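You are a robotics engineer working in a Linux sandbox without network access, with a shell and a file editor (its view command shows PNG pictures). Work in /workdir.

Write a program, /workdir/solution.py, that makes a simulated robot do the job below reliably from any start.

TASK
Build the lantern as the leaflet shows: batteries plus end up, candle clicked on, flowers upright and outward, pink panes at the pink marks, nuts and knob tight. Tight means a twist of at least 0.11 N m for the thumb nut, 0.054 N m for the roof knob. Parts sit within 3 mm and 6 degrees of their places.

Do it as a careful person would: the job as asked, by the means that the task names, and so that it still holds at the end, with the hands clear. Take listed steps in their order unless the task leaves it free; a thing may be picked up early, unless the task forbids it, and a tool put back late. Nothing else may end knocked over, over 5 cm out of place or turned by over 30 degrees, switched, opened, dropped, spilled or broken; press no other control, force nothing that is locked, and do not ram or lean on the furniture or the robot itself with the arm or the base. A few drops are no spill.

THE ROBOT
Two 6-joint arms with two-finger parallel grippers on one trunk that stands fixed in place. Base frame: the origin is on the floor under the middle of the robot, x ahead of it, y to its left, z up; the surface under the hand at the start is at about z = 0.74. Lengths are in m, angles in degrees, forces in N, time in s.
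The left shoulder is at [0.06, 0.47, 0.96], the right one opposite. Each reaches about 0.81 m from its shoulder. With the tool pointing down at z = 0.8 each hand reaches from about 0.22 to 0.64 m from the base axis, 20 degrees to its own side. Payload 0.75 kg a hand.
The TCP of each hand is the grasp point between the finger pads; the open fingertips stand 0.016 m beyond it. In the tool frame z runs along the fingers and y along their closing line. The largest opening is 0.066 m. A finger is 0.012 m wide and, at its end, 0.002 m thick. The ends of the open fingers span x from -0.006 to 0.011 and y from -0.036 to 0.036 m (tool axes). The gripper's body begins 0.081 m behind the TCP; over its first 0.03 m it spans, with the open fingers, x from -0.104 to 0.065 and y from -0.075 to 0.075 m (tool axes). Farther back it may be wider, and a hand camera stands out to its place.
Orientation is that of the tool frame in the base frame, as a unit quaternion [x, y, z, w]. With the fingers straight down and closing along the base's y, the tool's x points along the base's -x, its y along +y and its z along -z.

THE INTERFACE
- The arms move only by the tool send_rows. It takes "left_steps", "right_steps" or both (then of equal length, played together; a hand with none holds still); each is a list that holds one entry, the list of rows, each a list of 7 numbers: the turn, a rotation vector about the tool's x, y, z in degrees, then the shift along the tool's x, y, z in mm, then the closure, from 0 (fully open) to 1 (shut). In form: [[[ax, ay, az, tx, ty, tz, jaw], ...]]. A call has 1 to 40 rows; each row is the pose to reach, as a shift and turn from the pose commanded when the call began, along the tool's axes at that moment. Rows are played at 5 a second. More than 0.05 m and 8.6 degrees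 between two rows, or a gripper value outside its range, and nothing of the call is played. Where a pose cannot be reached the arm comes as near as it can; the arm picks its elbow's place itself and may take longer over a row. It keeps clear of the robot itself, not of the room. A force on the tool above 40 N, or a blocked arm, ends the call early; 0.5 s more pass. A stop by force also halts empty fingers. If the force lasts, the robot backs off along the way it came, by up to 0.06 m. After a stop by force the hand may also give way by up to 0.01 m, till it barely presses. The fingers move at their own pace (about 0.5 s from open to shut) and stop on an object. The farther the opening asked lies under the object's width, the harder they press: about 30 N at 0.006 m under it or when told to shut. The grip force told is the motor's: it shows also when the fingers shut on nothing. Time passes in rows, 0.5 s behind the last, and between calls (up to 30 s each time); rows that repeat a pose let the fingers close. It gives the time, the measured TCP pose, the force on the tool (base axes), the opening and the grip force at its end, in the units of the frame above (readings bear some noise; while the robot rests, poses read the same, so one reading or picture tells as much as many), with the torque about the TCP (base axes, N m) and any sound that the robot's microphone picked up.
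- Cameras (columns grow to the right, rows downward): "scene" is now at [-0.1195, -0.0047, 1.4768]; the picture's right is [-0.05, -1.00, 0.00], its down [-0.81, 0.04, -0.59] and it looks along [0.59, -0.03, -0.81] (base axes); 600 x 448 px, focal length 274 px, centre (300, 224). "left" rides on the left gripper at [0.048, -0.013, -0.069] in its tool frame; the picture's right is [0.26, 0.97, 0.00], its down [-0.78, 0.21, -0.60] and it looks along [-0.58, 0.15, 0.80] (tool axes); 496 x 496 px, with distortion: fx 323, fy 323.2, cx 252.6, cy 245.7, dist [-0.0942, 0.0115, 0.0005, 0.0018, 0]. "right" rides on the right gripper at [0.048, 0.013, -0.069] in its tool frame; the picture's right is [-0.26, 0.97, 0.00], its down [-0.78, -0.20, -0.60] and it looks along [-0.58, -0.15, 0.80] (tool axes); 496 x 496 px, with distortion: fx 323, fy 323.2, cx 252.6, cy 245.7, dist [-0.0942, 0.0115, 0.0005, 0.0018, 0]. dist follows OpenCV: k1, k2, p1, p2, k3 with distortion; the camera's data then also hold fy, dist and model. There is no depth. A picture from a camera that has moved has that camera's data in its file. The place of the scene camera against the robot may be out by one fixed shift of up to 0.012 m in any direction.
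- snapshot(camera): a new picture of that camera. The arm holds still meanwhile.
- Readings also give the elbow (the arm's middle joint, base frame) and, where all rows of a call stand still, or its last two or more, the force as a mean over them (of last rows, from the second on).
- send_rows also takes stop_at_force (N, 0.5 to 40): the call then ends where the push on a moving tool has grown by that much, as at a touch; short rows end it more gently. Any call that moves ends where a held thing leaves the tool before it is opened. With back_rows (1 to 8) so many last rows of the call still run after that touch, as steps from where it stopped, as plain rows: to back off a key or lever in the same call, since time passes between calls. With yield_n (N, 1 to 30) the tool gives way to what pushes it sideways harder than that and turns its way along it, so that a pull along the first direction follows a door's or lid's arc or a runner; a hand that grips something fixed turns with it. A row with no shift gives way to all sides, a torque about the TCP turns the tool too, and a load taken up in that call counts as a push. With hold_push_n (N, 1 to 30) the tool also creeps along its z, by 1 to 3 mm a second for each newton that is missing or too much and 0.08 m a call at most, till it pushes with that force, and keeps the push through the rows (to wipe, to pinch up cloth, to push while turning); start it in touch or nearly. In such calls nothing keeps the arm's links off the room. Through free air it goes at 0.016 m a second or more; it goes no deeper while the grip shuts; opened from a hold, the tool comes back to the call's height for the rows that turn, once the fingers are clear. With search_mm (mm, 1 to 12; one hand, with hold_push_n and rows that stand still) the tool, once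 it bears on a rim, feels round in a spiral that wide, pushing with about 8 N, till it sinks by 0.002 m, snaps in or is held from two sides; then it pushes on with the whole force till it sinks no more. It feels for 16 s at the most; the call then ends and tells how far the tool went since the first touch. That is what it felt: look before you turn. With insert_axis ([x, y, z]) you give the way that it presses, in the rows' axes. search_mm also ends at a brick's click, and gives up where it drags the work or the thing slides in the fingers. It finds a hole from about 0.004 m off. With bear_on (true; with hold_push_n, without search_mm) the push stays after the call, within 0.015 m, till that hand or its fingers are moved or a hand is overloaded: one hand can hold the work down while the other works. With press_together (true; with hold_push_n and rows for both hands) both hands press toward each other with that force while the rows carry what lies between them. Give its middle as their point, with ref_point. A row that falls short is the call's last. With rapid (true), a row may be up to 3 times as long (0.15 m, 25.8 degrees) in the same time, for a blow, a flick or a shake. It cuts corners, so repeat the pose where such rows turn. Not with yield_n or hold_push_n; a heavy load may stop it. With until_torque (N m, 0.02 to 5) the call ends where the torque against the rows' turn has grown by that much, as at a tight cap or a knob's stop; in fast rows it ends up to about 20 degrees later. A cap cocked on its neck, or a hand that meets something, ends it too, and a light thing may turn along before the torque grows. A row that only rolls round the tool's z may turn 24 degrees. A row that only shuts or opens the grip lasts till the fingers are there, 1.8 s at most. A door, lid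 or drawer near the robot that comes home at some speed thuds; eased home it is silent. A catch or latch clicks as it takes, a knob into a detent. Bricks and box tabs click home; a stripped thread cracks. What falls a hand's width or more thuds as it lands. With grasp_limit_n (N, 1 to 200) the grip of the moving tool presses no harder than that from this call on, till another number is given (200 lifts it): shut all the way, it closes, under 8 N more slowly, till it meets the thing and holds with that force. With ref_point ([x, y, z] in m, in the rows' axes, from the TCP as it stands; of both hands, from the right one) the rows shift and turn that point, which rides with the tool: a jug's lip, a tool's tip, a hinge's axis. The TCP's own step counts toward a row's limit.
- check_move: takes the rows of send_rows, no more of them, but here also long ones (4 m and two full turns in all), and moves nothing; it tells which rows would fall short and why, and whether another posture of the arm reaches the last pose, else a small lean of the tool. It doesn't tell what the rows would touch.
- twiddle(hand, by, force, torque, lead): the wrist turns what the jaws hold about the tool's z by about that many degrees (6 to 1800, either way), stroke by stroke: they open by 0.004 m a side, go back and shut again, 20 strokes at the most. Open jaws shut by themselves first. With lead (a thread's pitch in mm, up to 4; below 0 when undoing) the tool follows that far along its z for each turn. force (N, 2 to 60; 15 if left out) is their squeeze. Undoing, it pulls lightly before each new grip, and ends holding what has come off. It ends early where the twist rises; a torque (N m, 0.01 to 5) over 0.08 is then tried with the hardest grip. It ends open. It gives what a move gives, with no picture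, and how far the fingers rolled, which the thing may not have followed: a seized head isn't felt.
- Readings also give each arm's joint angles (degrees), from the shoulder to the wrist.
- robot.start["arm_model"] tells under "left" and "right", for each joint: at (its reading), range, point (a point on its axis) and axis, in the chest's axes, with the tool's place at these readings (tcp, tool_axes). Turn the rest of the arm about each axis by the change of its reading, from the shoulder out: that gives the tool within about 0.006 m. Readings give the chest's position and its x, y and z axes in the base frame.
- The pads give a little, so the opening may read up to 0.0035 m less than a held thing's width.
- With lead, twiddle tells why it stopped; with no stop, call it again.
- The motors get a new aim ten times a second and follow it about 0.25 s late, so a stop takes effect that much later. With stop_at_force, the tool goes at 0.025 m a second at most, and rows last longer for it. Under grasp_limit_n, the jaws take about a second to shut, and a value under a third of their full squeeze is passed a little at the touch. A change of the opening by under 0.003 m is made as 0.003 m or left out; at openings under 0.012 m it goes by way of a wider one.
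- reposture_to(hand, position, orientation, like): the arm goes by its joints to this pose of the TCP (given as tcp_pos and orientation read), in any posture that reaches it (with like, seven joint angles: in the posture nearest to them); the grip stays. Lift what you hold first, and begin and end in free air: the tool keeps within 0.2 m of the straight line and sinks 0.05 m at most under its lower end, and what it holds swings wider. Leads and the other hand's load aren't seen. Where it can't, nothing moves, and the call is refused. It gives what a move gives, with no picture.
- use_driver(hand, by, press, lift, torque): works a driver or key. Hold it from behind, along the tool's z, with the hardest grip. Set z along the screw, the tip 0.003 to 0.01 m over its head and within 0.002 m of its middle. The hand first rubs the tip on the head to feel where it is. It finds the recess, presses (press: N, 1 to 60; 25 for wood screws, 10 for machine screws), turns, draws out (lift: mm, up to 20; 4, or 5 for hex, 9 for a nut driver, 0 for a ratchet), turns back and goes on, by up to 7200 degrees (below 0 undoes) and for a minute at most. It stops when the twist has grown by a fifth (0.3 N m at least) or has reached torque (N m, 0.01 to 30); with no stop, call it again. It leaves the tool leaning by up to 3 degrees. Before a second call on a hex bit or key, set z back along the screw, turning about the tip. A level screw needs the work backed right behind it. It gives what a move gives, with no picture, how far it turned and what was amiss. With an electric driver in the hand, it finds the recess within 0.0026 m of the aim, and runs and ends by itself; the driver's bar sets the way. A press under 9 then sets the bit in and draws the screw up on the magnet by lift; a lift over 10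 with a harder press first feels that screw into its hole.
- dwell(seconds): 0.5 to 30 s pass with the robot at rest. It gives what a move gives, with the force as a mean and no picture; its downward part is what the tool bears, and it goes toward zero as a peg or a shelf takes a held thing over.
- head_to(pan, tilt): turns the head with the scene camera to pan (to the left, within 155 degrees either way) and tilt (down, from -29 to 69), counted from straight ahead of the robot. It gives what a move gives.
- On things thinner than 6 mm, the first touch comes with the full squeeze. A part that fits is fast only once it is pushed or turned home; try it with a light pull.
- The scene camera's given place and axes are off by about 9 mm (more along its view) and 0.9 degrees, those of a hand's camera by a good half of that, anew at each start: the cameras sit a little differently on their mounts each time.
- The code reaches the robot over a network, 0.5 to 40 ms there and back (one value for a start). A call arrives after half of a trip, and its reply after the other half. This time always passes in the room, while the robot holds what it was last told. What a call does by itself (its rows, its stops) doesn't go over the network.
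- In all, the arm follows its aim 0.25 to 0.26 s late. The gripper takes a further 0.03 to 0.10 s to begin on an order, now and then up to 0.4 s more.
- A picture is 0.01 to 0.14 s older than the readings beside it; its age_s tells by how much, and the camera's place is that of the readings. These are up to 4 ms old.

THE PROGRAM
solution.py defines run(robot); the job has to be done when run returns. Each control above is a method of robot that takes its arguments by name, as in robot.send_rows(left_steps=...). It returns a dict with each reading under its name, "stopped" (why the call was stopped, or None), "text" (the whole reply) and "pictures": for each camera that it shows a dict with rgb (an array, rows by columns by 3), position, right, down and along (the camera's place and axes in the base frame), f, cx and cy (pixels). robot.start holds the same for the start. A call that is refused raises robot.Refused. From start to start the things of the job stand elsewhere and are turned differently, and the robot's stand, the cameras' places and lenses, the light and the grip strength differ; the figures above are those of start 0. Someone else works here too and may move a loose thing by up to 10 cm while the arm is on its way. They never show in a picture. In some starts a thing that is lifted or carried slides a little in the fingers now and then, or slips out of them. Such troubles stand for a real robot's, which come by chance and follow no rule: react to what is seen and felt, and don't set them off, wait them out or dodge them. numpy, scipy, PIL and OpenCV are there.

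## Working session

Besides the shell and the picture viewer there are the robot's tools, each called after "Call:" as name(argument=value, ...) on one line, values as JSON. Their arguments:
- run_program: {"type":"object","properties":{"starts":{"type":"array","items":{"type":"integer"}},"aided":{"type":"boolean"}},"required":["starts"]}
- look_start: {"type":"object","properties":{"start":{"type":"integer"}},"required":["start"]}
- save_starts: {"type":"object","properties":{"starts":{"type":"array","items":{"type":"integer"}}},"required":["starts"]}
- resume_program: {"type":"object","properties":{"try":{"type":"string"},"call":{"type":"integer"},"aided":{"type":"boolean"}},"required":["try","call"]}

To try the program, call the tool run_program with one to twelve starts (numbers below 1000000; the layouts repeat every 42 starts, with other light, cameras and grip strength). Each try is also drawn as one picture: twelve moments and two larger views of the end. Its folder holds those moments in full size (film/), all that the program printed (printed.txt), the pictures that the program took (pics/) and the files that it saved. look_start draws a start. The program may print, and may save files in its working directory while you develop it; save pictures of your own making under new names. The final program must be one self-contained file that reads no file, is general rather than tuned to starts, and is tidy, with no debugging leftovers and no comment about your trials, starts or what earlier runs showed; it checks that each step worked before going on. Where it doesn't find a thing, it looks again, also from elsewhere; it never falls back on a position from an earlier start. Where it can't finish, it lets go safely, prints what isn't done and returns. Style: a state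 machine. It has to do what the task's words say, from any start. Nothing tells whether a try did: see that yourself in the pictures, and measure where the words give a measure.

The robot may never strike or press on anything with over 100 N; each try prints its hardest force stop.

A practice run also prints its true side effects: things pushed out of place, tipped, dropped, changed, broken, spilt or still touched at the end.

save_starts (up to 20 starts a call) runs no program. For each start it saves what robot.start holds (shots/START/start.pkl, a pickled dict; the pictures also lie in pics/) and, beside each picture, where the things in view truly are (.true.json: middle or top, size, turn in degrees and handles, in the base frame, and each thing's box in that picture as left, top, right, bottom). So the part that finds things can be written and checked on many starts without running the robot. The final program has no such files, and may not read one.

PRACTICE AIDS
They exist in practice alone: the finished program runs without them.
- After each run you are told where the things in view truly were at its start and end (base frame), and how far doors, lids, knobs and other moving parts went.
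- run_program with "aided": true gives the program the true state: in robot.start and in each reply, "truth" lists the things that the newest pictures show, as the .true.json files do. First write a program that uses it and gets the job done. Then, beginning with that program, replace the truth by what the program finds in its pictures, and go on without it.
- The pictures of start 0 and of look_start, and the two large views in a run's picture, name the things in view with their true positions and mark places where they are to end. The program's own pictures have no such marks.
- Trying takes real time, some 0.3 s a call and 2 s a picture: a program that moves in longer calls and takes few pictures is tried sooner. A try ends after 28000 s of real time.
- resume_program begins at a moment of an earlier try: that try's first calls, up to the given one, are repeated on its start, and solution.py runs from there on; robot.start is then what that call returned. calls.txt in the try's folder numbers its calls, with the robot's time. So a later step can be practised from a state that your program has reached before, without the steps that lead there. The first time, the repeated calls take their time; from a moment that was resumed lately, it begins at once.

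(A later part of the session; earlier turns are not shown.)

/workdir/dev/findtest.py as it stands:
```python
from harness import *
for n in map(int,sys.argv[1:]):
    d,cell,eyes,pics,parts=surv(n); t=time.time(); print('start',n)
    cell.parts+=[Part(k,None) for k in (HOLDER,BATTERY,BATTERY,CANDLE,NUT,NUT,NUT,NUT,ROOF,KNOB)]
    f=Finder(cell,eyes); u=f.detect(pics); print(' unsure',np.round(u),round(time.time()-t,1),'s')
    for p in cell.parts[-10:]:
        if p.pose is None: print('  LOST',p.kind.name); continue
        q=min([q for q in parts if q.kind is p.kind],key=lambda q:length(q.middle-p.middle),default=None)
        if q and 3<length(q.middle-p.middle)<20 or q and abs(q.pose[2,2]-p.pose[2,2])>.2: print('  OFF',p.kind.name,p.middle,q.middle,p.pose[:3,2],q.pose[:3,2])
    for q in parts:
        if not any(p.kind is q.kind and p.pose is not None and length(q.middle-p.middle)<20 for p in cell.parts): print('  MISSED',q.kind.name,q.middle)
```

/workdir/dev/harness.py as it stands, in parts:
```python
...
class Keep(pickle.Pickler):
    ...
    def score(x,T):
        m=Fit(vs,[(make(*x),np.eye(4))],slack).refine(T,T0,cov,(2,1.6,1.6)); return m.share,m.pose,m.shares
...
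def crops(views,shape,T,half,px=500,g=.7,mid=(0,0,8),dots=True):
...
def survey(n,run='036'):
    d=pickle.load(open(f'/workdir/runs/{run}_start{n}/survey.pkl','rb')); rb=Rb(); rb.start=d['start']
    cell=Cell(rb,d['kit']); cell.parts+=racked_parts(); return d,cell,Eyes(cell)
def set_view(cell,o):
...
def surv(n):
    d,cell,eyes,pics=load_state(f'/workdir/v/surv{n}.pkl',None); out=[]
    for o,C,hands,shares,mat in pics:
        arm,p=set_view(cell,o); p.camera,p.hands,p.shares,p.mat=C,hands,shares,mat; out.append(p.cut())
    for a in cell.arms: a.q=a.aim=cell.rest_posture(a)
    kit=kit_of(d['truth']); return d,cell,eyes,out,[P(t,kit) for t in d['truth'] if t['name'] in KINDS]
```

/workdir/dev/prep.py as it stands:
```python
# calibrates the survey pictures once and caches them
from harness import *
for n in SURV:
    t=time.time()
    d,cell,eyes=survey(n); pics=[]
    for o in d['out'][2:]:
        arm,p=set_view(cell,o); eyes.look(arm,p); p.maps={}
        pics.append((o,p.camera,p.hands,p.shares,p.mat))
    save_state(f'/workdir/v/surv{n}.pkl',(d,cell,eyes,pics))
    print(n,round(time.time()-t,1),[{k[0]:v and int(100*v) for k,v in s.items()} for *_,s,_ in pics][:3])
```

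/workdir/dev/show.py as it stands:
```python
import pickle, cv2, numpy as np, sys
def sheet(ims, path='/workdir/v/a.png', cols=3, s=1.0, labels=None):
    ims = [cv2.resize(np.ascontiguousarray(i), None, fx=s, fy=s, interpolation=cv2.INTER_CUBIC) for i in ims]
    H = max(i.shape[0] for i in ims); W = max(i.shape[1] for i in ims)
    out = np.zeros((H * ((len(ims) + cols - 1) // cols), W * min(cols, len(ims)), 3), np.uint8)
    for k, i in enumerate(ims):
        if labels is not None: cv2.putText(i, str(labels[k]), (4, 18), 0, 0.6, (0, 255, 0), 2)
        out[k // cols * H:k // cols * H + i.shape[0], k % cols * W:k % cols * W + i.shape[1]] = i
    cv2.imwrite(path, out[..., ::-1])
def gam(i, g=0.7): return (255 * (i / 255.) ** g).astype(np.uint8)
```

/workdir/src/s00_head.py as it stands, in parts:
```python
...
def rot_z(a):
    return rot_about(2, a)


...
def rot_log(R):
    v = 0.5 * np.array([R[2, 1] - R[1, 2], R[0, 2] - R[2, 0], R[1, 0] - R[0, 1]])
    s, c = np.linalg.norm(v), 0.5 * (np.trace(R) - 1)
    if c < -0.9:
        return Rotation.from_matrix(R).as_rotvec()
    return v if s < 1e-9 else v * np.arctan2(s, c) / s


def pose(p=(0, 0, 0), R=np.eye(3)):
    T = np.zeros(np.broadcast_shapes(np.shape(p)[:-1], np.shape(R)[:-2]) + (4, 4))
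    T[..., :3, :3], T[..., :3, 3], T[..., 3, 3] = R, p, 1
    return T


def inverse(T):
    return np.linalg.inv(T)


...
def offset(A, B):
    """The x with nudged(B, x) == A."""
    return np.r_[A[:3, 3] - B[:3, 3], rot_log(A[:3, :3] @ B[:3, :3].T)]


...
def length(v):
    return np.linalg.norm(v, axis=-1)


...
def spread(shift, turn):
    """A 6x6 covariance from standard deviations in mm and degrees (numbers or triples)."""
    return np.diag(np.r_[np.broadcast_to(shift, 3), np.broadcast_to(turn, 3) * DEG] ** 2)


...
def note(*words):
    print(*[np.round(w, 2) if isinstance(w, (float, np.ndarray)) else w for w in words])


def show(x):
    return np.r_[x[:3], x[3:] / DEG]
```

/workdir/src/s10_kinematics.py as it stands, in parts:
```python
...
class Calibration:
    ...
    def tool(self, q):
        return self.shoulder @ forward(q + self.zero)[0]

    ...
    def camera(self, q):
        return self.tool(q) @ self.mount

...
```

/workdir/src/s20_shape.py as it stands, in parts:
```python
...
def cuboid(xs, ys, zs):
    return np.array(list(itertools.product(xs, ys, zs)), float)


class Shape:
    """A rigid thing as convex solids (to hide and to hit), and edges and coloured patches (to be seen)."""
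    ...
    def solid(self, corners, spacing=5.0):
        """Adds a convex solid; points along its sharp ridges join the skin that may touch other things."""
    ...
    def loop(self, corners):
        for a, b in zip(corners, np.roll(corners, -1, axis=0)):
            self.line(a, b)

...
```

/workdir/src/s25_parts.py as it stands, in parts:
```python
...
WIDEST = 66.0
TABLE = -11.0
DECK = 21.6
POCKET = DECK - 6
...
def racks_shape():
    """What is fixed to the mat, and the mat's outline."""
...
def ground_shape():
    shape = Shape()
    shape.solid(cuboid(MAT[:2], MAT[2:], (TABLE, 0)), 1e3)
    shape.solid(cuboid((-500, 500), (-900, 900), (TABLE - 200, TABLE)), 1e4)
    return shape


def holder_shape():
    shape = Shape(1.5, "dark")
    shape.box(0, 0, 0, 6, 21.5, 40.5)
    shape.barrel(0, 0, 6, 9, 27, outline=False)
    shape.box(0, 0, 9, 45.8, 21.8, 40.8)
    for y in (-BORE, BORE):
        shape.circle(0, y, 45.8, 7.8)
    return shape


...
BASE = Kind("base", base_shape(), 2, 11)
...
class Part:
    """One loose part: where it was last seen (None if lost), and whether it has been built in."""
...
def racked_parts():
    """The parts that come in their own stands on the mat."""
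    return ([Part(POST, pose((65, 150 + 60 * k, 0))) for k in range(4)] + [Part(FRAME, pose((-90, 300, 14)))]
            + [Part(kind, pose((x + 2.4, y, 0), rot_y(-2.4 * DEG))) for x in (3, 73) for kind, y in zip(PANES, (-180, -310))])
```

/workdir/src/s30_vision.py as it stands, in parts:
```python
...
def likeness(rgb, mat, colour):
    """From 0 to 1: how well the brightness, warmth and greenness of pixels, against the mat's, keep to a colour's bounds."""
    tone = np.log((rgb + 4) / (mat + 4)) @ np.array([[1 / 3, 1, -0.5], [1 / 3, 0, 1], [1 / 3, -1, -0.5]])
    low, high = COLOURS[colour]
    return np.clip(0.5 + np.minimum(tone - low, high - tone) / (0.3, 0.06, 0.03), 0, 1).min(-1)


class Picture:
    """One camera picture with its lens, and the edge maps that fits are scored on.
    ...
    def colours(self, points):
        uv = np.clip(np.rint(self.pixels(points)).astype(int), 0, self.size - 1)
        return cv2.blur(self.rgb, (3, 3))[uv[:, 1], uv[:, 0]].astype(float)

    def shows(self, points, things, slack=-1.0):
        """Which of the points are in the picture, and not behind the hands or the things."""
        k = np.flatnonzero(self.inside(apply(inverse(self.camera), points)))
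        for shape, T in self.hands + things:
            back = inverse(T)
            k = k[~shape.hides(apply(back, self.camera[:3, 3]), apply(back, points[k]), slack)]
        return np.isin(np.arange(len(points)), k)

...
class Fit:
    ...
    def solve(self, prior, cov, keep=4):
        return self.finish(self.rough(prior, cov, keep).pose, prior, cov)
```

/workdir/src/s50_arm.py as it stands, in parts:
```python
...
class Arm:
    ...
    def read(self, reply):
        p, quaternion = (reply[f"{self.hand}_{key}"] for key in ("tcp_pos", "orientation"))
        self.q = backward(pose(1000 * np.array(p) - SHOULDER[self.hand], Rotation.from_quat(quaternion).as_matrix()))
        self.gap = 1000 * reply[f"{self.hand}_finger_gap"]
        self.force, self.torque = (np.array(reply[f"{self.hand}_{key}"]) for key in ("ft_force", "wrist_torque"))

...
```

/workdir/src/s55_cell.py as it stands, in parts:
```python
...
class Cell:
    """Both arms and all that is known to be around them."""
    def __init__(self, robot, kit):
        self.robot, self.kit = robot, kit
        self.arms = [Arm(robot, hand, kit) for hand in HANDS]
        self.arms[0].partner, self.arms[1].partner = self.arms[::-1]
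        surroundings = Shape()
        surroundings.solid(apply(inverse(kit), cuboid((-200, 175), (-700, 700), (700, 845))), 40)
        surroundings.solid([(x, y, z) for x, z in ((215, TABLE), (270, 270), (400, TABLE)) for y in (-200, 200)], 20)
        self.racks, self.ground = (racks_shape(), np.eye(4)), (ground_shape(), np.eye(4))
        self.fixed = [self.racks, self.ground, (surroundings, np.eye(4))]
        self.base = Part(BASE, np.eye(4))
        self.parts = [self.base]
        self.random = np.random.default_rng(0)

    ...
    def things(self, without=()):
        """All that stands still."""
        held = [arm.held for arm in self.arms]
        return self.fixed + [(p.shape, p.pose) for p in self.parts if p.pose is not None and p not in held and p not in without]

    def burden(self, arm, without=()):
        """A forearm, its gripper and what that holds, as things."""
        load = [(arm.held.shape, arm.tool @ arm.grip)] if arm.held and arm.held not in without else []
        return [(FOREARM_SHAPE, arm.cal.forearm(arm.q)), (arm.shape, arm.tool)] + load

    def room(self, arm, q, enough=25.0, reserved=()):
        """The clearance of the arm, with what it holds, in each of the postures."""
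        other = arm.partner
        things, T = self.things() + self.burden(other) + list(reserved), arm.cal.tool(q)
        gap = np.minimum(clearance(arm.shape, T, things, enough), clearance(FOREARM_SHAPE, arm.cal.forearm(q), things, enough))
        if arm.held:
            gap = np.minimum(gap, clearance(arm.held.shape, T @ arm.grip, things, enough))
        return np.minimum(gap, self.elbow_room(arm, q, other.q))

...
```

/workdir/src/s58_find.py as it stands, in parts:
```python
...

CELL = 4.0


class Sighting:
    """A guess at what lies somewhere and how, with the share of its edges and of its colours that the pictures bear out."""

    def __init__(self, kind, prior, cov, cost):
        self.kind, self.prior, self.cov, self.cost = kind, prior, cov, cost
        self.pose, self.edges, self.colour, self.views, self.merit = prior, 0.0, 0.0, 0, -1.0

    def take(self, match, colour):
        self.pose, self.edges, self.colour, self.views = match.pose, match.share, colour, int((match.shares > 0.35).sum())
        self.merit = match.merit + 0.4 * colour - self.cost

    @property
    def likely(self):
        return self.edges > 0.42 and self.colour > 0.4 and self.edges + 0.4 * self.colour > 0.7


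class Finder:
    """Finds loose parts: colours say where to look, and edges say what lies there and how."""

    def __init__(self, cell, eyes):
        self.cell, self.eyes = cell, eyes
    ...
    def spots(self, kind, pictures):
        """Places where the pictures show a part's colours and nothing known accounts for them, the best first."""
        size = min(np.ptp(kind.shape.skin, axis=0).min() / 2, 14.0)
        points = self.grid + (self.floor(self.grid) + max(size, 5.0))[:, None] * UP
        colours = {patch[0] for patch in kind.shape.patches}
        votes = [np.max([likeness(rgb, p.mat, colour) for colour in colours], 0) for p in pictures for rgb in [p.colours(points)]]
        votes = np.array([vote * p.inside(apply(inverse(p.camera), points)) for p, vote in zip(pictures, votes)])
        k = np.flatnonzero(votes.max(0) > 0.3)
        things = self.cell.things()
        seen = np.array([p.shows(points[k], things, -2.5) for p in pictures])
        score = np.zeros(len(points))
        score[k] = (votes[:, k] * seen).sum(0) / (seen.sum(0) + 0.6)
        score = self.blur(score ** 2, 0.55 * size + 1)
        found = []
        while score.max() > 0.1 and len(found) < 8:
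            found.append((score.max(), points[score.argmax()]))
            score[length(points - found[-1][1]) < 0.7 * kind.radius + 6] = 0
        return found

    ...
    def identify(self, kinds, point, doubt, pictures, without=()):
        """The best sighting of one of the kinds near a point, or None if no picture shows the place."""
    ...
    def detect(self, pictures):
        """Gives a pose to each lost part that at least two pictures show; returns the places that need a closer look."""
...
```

View /workdir/v/a.png

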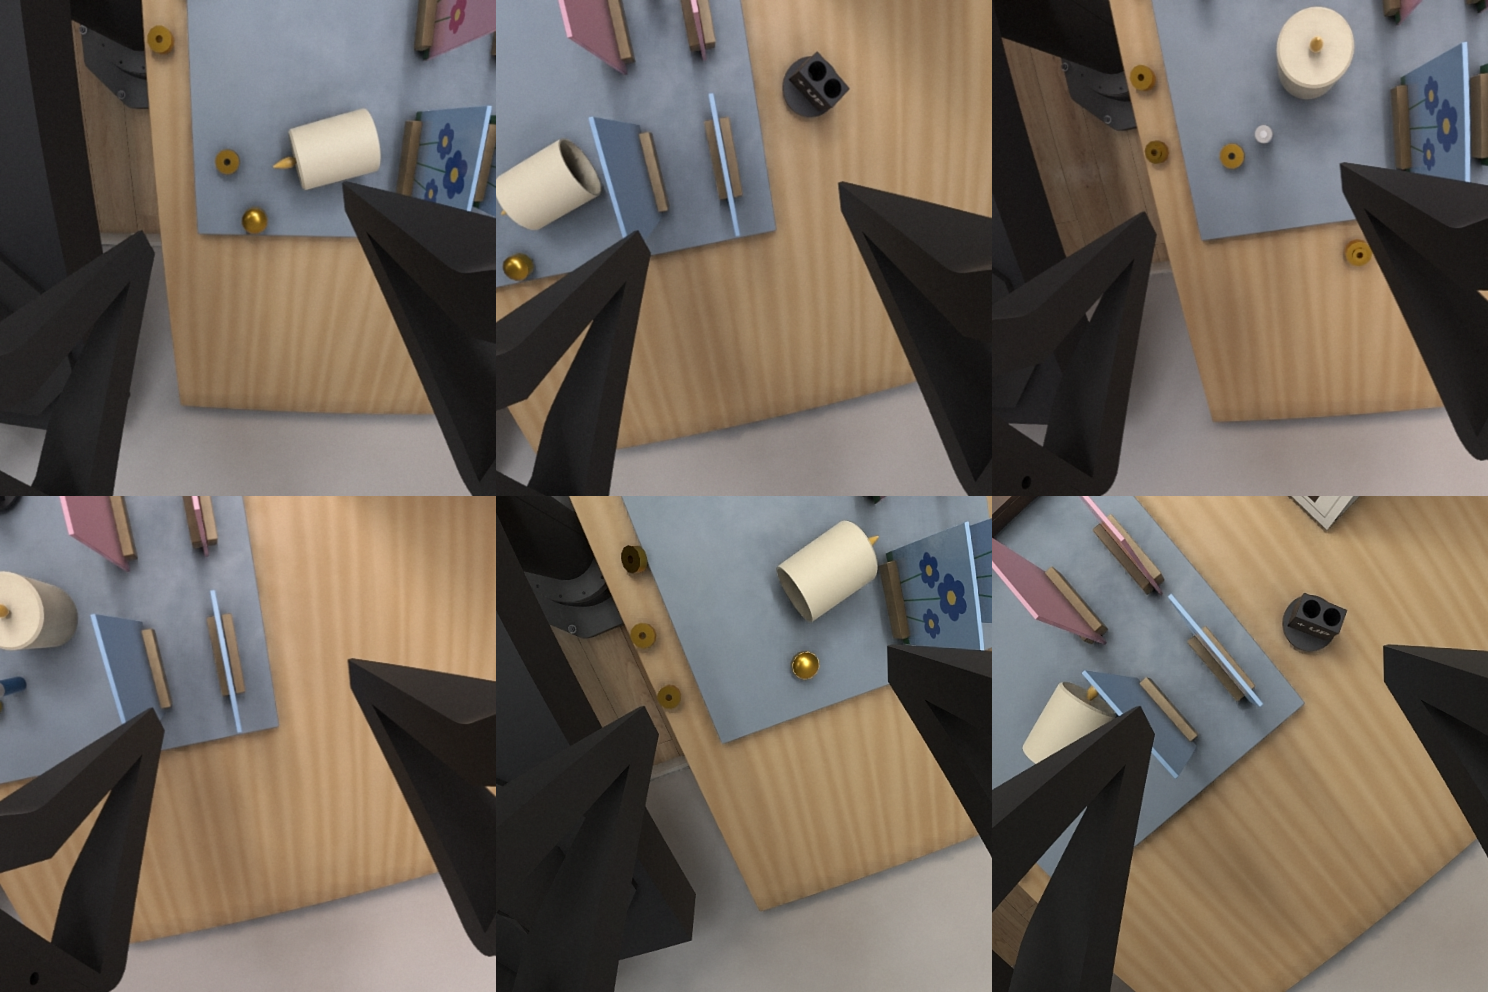

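```bash
cd /workdir; python - <<'EOF'
s=open('src/s25_parts.py').read()
s=s.replace('''def holder_shape():''','''def leaflet_shape():
    """A board that leans back from its foot, and the room behind it."""
    shape = Shape(8.0)
    face = [(0, -212, TABLE), (0, 212, TABLE), (145, 212, 255), (145, -212, 255)]
    shape.solid(face + [(200, y, TABLE) for y in (-212, 212)], 20)
    shape.loop(np.array(face, float))
    return shape


def holder_shape():''')
s=s.replace('''    shape.solid(cuboid((-500, 500), (-900, 900), (TABLE - 200, TABLE)), 1e4)
''','''    shape.solid(cuboid((-500, 500), (WALL, 900), (TABLE - 200, TABLE)), 1e4)
''')
s=s.replace("TABLE = -11.0\n","TABLE, WALL = -11.0, -650.0\n")
open('src/s25_parts.py','w').write(s)
s=open('src/s55_cell.py').read()
s=s.replace('''        surroundings.solid([(x, y, z) for x, z in ((215, TABLE), (270, 270), (400, TABLE)) for y in (-200, 200)], 20)
''','''        surroundings.solid(cuboid((-900, 500), (WALL - 300, WALL), (-200, 900)), 1e4)
''')
s=s.replace('''        self.fixed = [self.racks, self.ground, (surroundings, np.eye(4))]
''','''        self.fixed = [self.racks, self.ground, (surroundings, np.eye(4))]
        self.unknown = []
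''')
s=s.replace("things, T = self.things() + self.burden(other) + list(reserved), arm.cal.tool(q)","things, T = self.things() + self.burden(other) + self.unknown + list(reserved), arm.cal.tool(q)")
open('src/s55_cell.py','w').write(s)

s=open('src/s58_find.py').read()
s=s.replace('''        votes = [np.max([likeness(rgb, p.mat, colour) for colour in colours], 0) for p in pictures for rgb in [p.colours(points)]]
''','''        votes = [np.max([likeness(rgb, p.mat, colour) * (0.3 if colour == "silver" else 1) for colour in colours], 0)
                 for p in pictures for rgb in [p.colours(points)]]
''')
s=s.replace("votes.max(0) > 0.3)","votes.max(0) > 0.35)")
s=s.replace("while score.max() > 0.1 and","while score.max() > 0.05 and")
s=s.replace('''CELL = 4.0

''','''CELL = 4.0


def find_kit(picture):
    """The kit's pose in the robot's frame, and whether the scene picture bears it out; the picture gets its pose in the kit's frame."""
    group = [(racks_shape(), np.eye(4)), (BASE.shape, np.eye(4))] + [(part.shape, part.pose) for part in racked_parts()]
    fit = Fit([(picture, picture.told, [])], group)
    match = max((fit.solve(pose((x, y, MAT_HEIGHT)), spread((25, 25, 6), (0.7, 0.7, 1.5))) for x in (440, 520) for y in (-90, -10, 70)),
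                key=lambda match: match.share)
    picture.camera = inverse(match.pose) @ picture.told
    return pose(np.r_[match.pose[:2, 3], MAT_HEIGHT], rot_z(rot_log(match.pose[:3, :3])[2])), match.share > 0.4


def find_leaflet(picture):
    """The leaflet as things to keep clear of: where the picture shows it, or else wherever it could stand."""
    shape = leaflet_shape()
    fit = Fit([(picture, picture.camera, [])], [(shape, np.eye(4))])
    match = max((fit.solve(pose((195, y, 0), rot_z(yaw * DEG)), spread((25, 35, 0.5), (0.1, 0.5, 5)), 6)
                 for y in (-50, 10, 70) for yaw in (-10, 10)), key=lambda match: match.share)
    note("leaflet", match.share, show(offset(match.pose, np.eye(4))))
    return [(shape, match.pose)] if match.share > 0.5 else [(shape, pose((165, y, 0))) for y in (-80, 80)]

''')
open('src/s58_find.py','w').write(s)
s=open('src/s25_parts.py').read()
s=s.replace("TABLE, WALL = -11.0, -650.0\n","MAT_HEIGHT = 751.0\nTABLE, WALL = -11.0, -650.0\n")
open('src/s25_parts.py','w').write(s)
s=open('dev/harness.py').read()
s=s.replace("cell=Cell(rb,d['kit']); cell.parts+=racked_parts();","cell=Cell(rb,d['kit']); sc=Picture(d['scene']); find_kit(sc); cell.fixed+=find_leaflet(sc); cell.parts+=racked_parts();")
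open('dev/harness.py','w').write(s)
EOF
cd dev; python prep.py | grep leaf; (python findtest.py 0 1 2 3 7 11 > /tmp/a.txt &  python findtest.py 16 22 27 33 38 41 > /tmp/b.txt; wait); cat /tmp/a.txt /tmp/b.txt | grep -v True | cut -c1-190; cat /tmp/a.txt /tmp/b.txt | grep True | grep -v "), ('[a-z ]*', [0-9]*, [0-9]*, [0-9], [0-9]*)] Tzz" | awk -F"[][]" '{print $4}' | grep -v "^('....', [6-9][0-9], \(100\|[7-9][0-9]\), [23], 0)" 
```

```text
leaflet 0.85 [175.41  79.72   0.05   0.03   0.02  -5.85]
leaflet 0.85 [215.6  -15.5   -0.01   0.01   0.13  12.28]
leaflet 0.89 [209.18  -4.96  -0.22   0.03   0.34  13.48]
leaflet 0.83 [226.6   62.74   0.37   0.08  -0.59 -11.46]
leaflet 0.83 [214.46  67.44   0.29   0.05  -0.29  -5.65]
leaflet 0.84 [218.32 -14.54   0.4    0.03  -0.36  -7.16]
leaflet 0.87 [216.85  25.15   0.1   -0.02  -0.08  15.61]
leaflet 0.83 [169.52 -15.34   0.21   0.    -0.22   0.92]
leaflet 0.86 [185.03  42.6    0.01   0.02   0.13  -3.25]
leaflet 0.73 [223.46 -62.46   0.25  -0.06  -0.4    7.44]
leaflet 0.87 [213.73  78.87   0.19   0.05  -0.25 -13.02]
leaflet 0.87 [215.71  36.66   0.25   0.    -0.2   -4.24]
start 0
 unsure [] 13.8 s
  LOST battery
  OFF candle [ -78.58 -303.06   27.1 ] [ -93.21 -306.07   27.  ] [-0.96 -0.28  0.02] [0.96 0.28 0.  ]
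  MISSED battery [  43. -157.   25.]
start 1
 unsure [] 16.3 s
start 2
  spot thumb nut 0.5809982 [-224. -292.   -5.] [(' nut', 36, 93, 2, 89), (' nut', 33, 91, 1, 89), (' nut', 33, 91, 1, 89), (' nut', 25, 89, 0, 90)] False 1.74
  spot thumb nut 0.12615114 [-224. -308.   -5.] [(' nut', 36, 93, 2, 89), (' nut', 36, 93, 2, 89), (' nut', 23, 82, 0, 89), (' nut', 26, 71, 0, 89)] False 1.19
  spot thumb nut 0.11128831 [-220. -276.   -5.] [(' nut', 37, 100, 2, 89), (' nut', 36, 95, 1, 89), (' nut', 35, 95, 1, 89), ('knob', 32, 75, 1, 90)] False 1.52
 unsure [[-224. -292.   -5.]] 17.3 s
  LOST thumb nut
start 3
 unsure [] 14.2 s
start 7
  spot battery 0.11237698 [-240.   -328.     -4.34] [('tery', 33, 64, 1, 0), ('tery', 37, 23, 1, 90), ('tery', 30, 29, 1, 89), ('tery', 33, 15, 1, 179)] False 0.62
 unsure [] 16.8 s
start 11
 unsure [] 15.0 s
start 16
 unsure [] 14.9 s
start 22
 unsure [] 14.2 s
  OFF candle [ -70.6  -248.27   27.19] [ -86.41 -250.17   27.  ] [-0.99 -0.16  0.01] [0.99 0.16 0.  ]
start 27
 unsure [] 16.2 s
  OFF candle [ -79.48 -236.51   26.95] [ -74.81 -221.83   27.  ] [0.29 0.96 0.01] [-0.29 -0.96  0.  ]
  OFF thumb nut [-217.32 -331.21   -1.38] [-204. -222.    7.] [-0.69 -0.02  0.72] [0. 0. 1.]
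start 33
 unsure [] 13.5 s
  LOST battery
  MISSED battery [-225.  124.   14.]
start 38
 unsure [] 14.5 s
start 41
 unsure [] 16.7 s
  OFF thumb nut [-214.98 -208.57   -0.26] [-213. -208.    1.] [-0.79 -0.03  0.61] [0. 0. 1.]
  MISSED candle [-118.69 -237.69   27.  ]
('ndle', 70, 95, 3, 89), ('ndle', 70, 95, 3, 89), ('ndle', 56, 96, 3, 88), ('ndle', 56, 96, 3, 88)
('lder', 64, 52, 3, 0), ('lder', 64, 52, 3, 0), ('lder', 30, 50, 0, 0), ('lder', 29, 43, 0, 0)
('tery', 56, 93, 3, 90), ('tery', 50, 33, 3, 89), ('tery', 50, 33, 3, 89), ('tery', 50, 33, 3, 89)
('ndle', 67, 97, 3, 89), ('ndle', 67, 97, 3, 89), ('ndle', 59, 96, 3, 90), ('ndle', 56, 95, 3, 88)
('lder', 44, 77, 2, 10), ('lder', 39, 82, 2, 6), ('lder', 34, 80, 2, 0), ('lder', 35, 80, 2, 0)
('knob', 59, 89, 3, 0), (' nut', 45, 99, 3, 0), ('knob', 41, 88, 3, 179), (' nut', 29, 94, 0, 179)
('ndle', 64, 88, 3, 89), ('ndle', 64, 88, 3, 89), ('ndle', 57, 89, 3, 89), ('ndle', 57, 89, 3, 89)
(' nut', 67, 96, 3, 32), (' nut', 68, 96, 3, 32), (' nut', 67, 95, 3, 33), ('knob', 44, 75, 3, 38)
('tery', 59, 92, 3, 90), ('tery', 60, 92, 3, 90), ('tery', 54, 32, 3, 89), ('tery', 54, 32, 3, 89)
('tery', 55, 91, 2, 0), ('tery', 50, 9, 2, 179), ('tery', 27, 15, 1, 89), ('tery', 24, 11, 1, 89)
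('roof', 58, 97, 2, 0), ('roof', 15, 88, 0, 130), ('roof', 13, 91, 0, 130), ('roof', 14, 79, 0, 130)
('ndle', 57, 95, 3, 0), ('ndle', 24, 86, 1, 90), ('ndle', 19, 86, 1, 89), ('ndle', 15, 88, 0, 89)
(' nut', 52, 95, 2, 89), (' nut', 53, 88, 2, 89), (' nut', 51, 95, 2, 89), (' nut', 53, 88, 2, 89)
('ndle', 57, 92, 3, 0), ('ndle', 18, 86, 0, 89), ('ndle', 16, 86, 0, 89), ('ndle', 15, 82, 0, 90)
('ndle', 51, 93, 3, 0), ('ndle', 23, 84, 0, 90), ('ndle', 17, 90, 0, 90), ('ndle', 19, 82, 0, 90)
('lder', 54, 71, 3, 0), ('lder', 54, 75, 3, 0), ('lder', 54, 70, 3, 0), ('lder', 54, 72, 3, 0)
('tery', 70, 62, 3, 0), ('tery', 62, 19, 3, 178), ('tery', 32, 20, 1, 90), ('tery', 33, 18, 1, 90)
('ndle', 57, 93, 3, 0), ('ndle', 14, 81, 0, 89), ('ndle', 13, 79, 0, 90), ('ndle', 12, 81, 0, 89)
('ndle', 71, 91, 3, 89), ('ndle', 71, 91, 3, 89), ('ndle', 64, 88, 3, 90), ('ndle', 64, 88, 3, 90)
('knob', 53, 97, 3, 30), ('knob', 52, 97, 3, 30), ('knob', 52, 97, 3, 31), ('knob', 45, 80, 3, 0)
('ndle', 66, 98, 3, 89), ('ndle', 66, 98, 3, 89), ('ndle', 56, 98, 3, 89), ('ndle', 56, 98, 3, 89)
('lder', 50, 85, 3, 10), ('lder', 52, 76, 3, 10), ('lder', 34, 84, 2, 0), ('lder', 35, 80, 2, 0)
(' nut', 49, 87, 2, 43), (' nut', 42, 89, 2, 90), (' nut', 42, 89, 1, 90), (' nut', 42, 85, 2, 89)
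('tery', 55, 79, 3, 0), ('tery', 55, 78, 3, 0), ('tery', 41, 66, 2, 8), ('tery', 54, 22, 3, 179)
('ndle', 77, 98, 3, 89), ('ndle', 77, 98, 3, 89), ('ndle', 65, 95, 3, 90), ('ndle', 61, 97, 3, 87)
('lder', 71, 53, 2, 0), ('lder', 71, 43, 2, 0), ('lder', 71, 43, 2, 0), ('lder', 29, 64, 0, 0)
(' nut', 72, 96, 3, 32), (' nut', 72, 96, 3, 32), (' nut', 72, 96, 3, 32), ('knob', 46, 81, 3, 37)
('tery', 61, 88, 3, 90), ('tery', 61, 88, 3, 90), ('tery', 53, 35, 3, 89), ('tery', 35, 72, 2, 89)
('ndle', 57, 93, 3, 0), ('ndle', 13, 87, 0, 90), ('ndle', 11, 85, 0, 90), ('ndle', 14, 76, 0, 89)
('ndle', 67, 97, 3, 89), ('ndle', 67, 97, 3, 89), ('ndle', 64, 98, 3, 89), ('ndle', 64, 98, 3, 89)
('lder', 49, 72, 3, 17), ('lder', 49, 72, 3, 17), ('lder', 32, 66, 2, 24), ('lder', 26, 73, 1, 0)
(' nut', 60, 99, 2, 52), (' nut', 59, 99, 2, 52), (' nut', 60, 99, 2, 51), ('knob', 43, 82, 2, 52)
('tery', 66, 60, 2, 0), ('tery', 60, 59, 2, 0), ('tery', 65, 14, 2, 179), ('tery', 38, 40, 1, 24)
```

```bash
cd /workdir/dev; cat > odd.py <<'EOF'
from harness import *
ims=[];lab=[]
for n,kinds,pt in ((2,(NUT,KNOB),(-224,-292,-5)),(3,(NUT,KNOB),(-215,-128,-5)),(27,(NUT,KNOB),(-217,-331,-5)),(1,(HOLDER,),(-222,-101,3)),(0,(BATTERY,),(43,-157,7)),(33,(BATTERY,),(-225,124,-4)),(22,(NUT,KNOB),None),(41,(HOLDER,),(-3,-415,3))):
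    d,cell,eyes,pics,parts=surv(n); f=Finder(cell,eyes)
    if pt is None:
        cell.parts+=[Part(KNOB,None)]; f.detect(pics); pt=cell.parts.pop().middle
    pt=np.array(pt,float); s=f.identify(kinds,pt,4.5,pics); print(n,s.kind.name,s.edges,s.colour,s.views,s.pose[:3,2])
    use=sorted([p for p in pics if p.shows(pt[None]+[0,0,8],cell.things()[3:]).all()],key=lambda p:length(p.camera[:3,3]-pt))[:3]
    c=crops(use,s.kind.shape,s.pose,s.kind.radius*1.6,300,mid=s.kind.middle); ims+=c+[0*c[0]]*(3-len(c)); lab+=[n]*3
sheet(ims,cols=6,labels=lab)
EOF
python odd.py | grep -v spot
```

```text
2 thumb nut 0.3625712136811223 0.9365221571326622 2 [-1.   -0.05  0.  ]
3 thumb nut 0.5196418158361475 0.9536416317665738 2 [-1.   -0.05  0.  ]
27 thumb nut 0.492928317140253 0.8767533175704828 2 [-0.69 -0.02  0.72]
1 battery holder 0.4438336991372272 0.7769129585143261 2 [-0.18  0.    0.98]
0 battery 0.36235116822494406 0.09924721292707497 2 [-0.03 -0.04  1.  ]
33 battery 0.7783545062141743 0.5466990215773581 3 [0.01 0.   1.  ]
22 roof knob 0.5587111250677024 0.9769831505683083 2 [-0.   -0.52  0.85]
41 battery holder 0.49670056490034314 0.7256951475065804 3 [ 0.03 -0.3   0.95]
```

View /workdir/v/a.png

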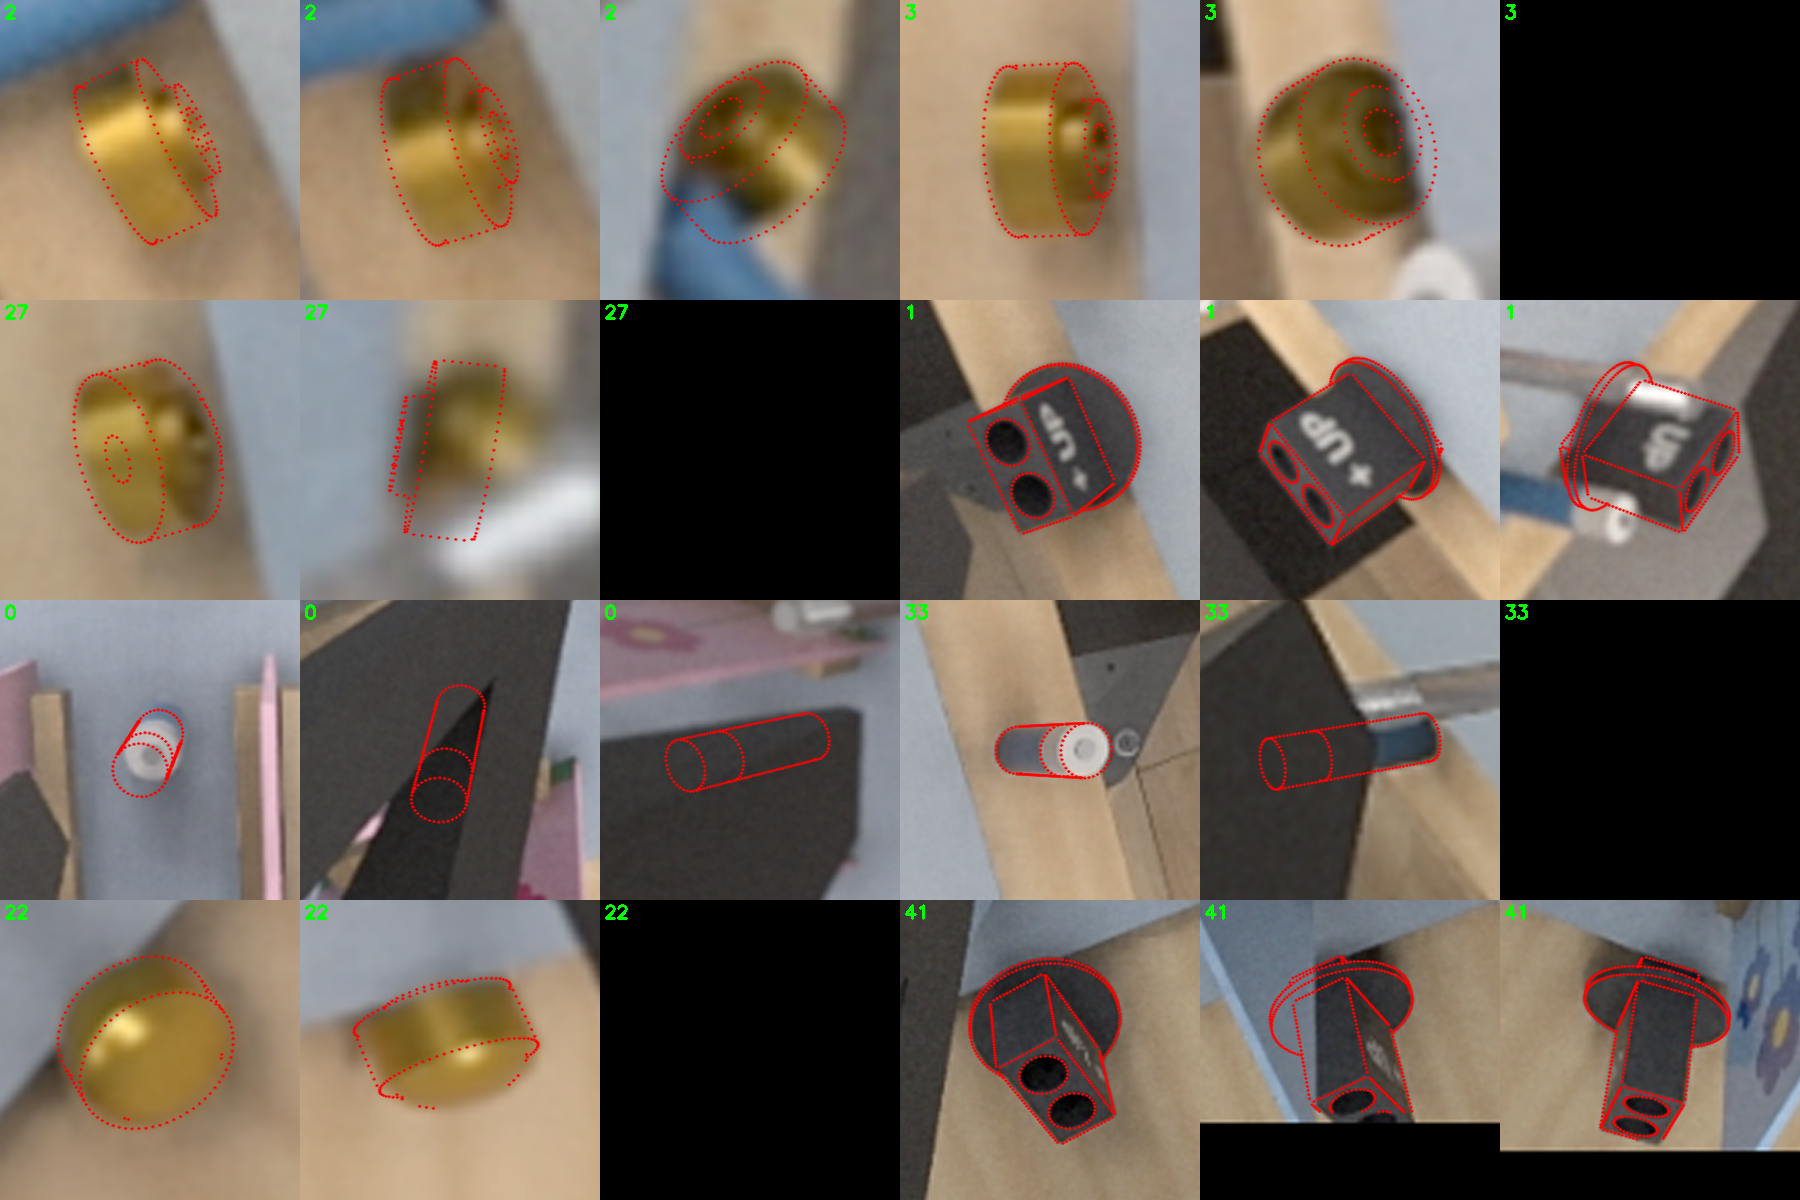

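```bash
cd /workdir/runs; ls; grep -h "press\|snap" */printed.txt | head -40; grep -l "left the tool" */printed.txt; grep -h -B8 -A3 "left the tool" */printed.txt | cut -c1-220 | head -60
```

```text
003_start4
005_start4
006_start4
007_start4
008_start0
008_start4
008_start9
009_start0
009_start13
009_start4
009_start9
010_start4
011_start4
012_start13
013_start4
014_start4
015_start4
016_start4
017_start4
018_start4
019_start4
020_start4
021_start4
022_start4
023_start4
024_start4
025_start4
026_start4
027_start4
028_start4
029_start4
030_start4
031_start4
032_start4
033_start4
034_start4
035_start4
036_start0
036_start1
036_start11
036_start16
036_start2
036_start22
036_start27
036_start3
036_start33
036_start38
036_start41
036_start7
  press 10 [ 2.91  1.68  0.93  0.77 -0.62 -0.31] [-3.7 -5.2  5.9]
  press 20 [ 5.71  4.16  0.76  1.34 -1.84 -0.32] [-10.1  -9.5  10.9]
  press 30 [ 8.58  5.97  0.71  1.69 -2.69 -0.24] [-13.  -15.4  19.8]
   !! call 129 heard: snap
  press 45 [13.71 10.58 -0.76  2.36 -3.95 -0.28] [-15.4 -17.8  27.3]
  press 8 [ 0.27 -0.43 -0.22] [ 0.7 -0.2 11.9]
   !! call 104 heard: snap
  press 14 [ 0.32 -1.33 -1.17] [ 1.5  1.9 17.3]
    data=data or arm.call('snapshot',camera=arm.hand)['pictures'][arm.hand]
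028_start4/printed.txt
  stroke left 300.0 150.0 0.0
  height 5.53 [-0.46  0.41] [6.67 6.64 0.81]
  height 4.79 [-0.45  0.43] [6.89 7.57 0.12]
  height 3.98 [-0.38  0.38] [ 6.63  8.35 -0.13]
  height 3.08 [-0.36  0.42] [ 5.94  8.86 -0.1 ]
  height 2.3 [-0.42  0.43] [ 6.14  8.81 -0.16]
  height 1.31 [-0.44  0.49] [ 6.27  8.81 -0.26]
  height 0.59 [-0.33  0.47] [ 6.63  9.13 -0.41]
   !! call 1053 stopped: stopped in row 17 (left hand): the held thing left the tool; the commanded pose is now the measured one
Traceback (most recent call last):
--
  File "/workdir/src/s70_skills.py", line 285, in screw
    self.run_down(part, goal, stroke, cameras, 200)
    ~~~~~~~~~~~~~^^^^^^^^^^^^^^^^^^^^^^^^^^^^^^^^^^
  File "/workdir/src/s70_skills.py", line 247, in run_down
    self.swing(stroke, part.pose[:3, 3], force)
    ~~~~~~~~~~^^^^^^^^^^^^^^^^^^^^^^^^^^^^^^^^^
  File "/workdir/src/s70_skills.py", line 238, in swing
    raise Trouble(f"the turning hand was stopped: {stopped}")
s50_arm.Trouble: the turning hand was stopped: stopped in row 17 (left hand): the held thing left the tool; the commanded pose is now the measured one
```

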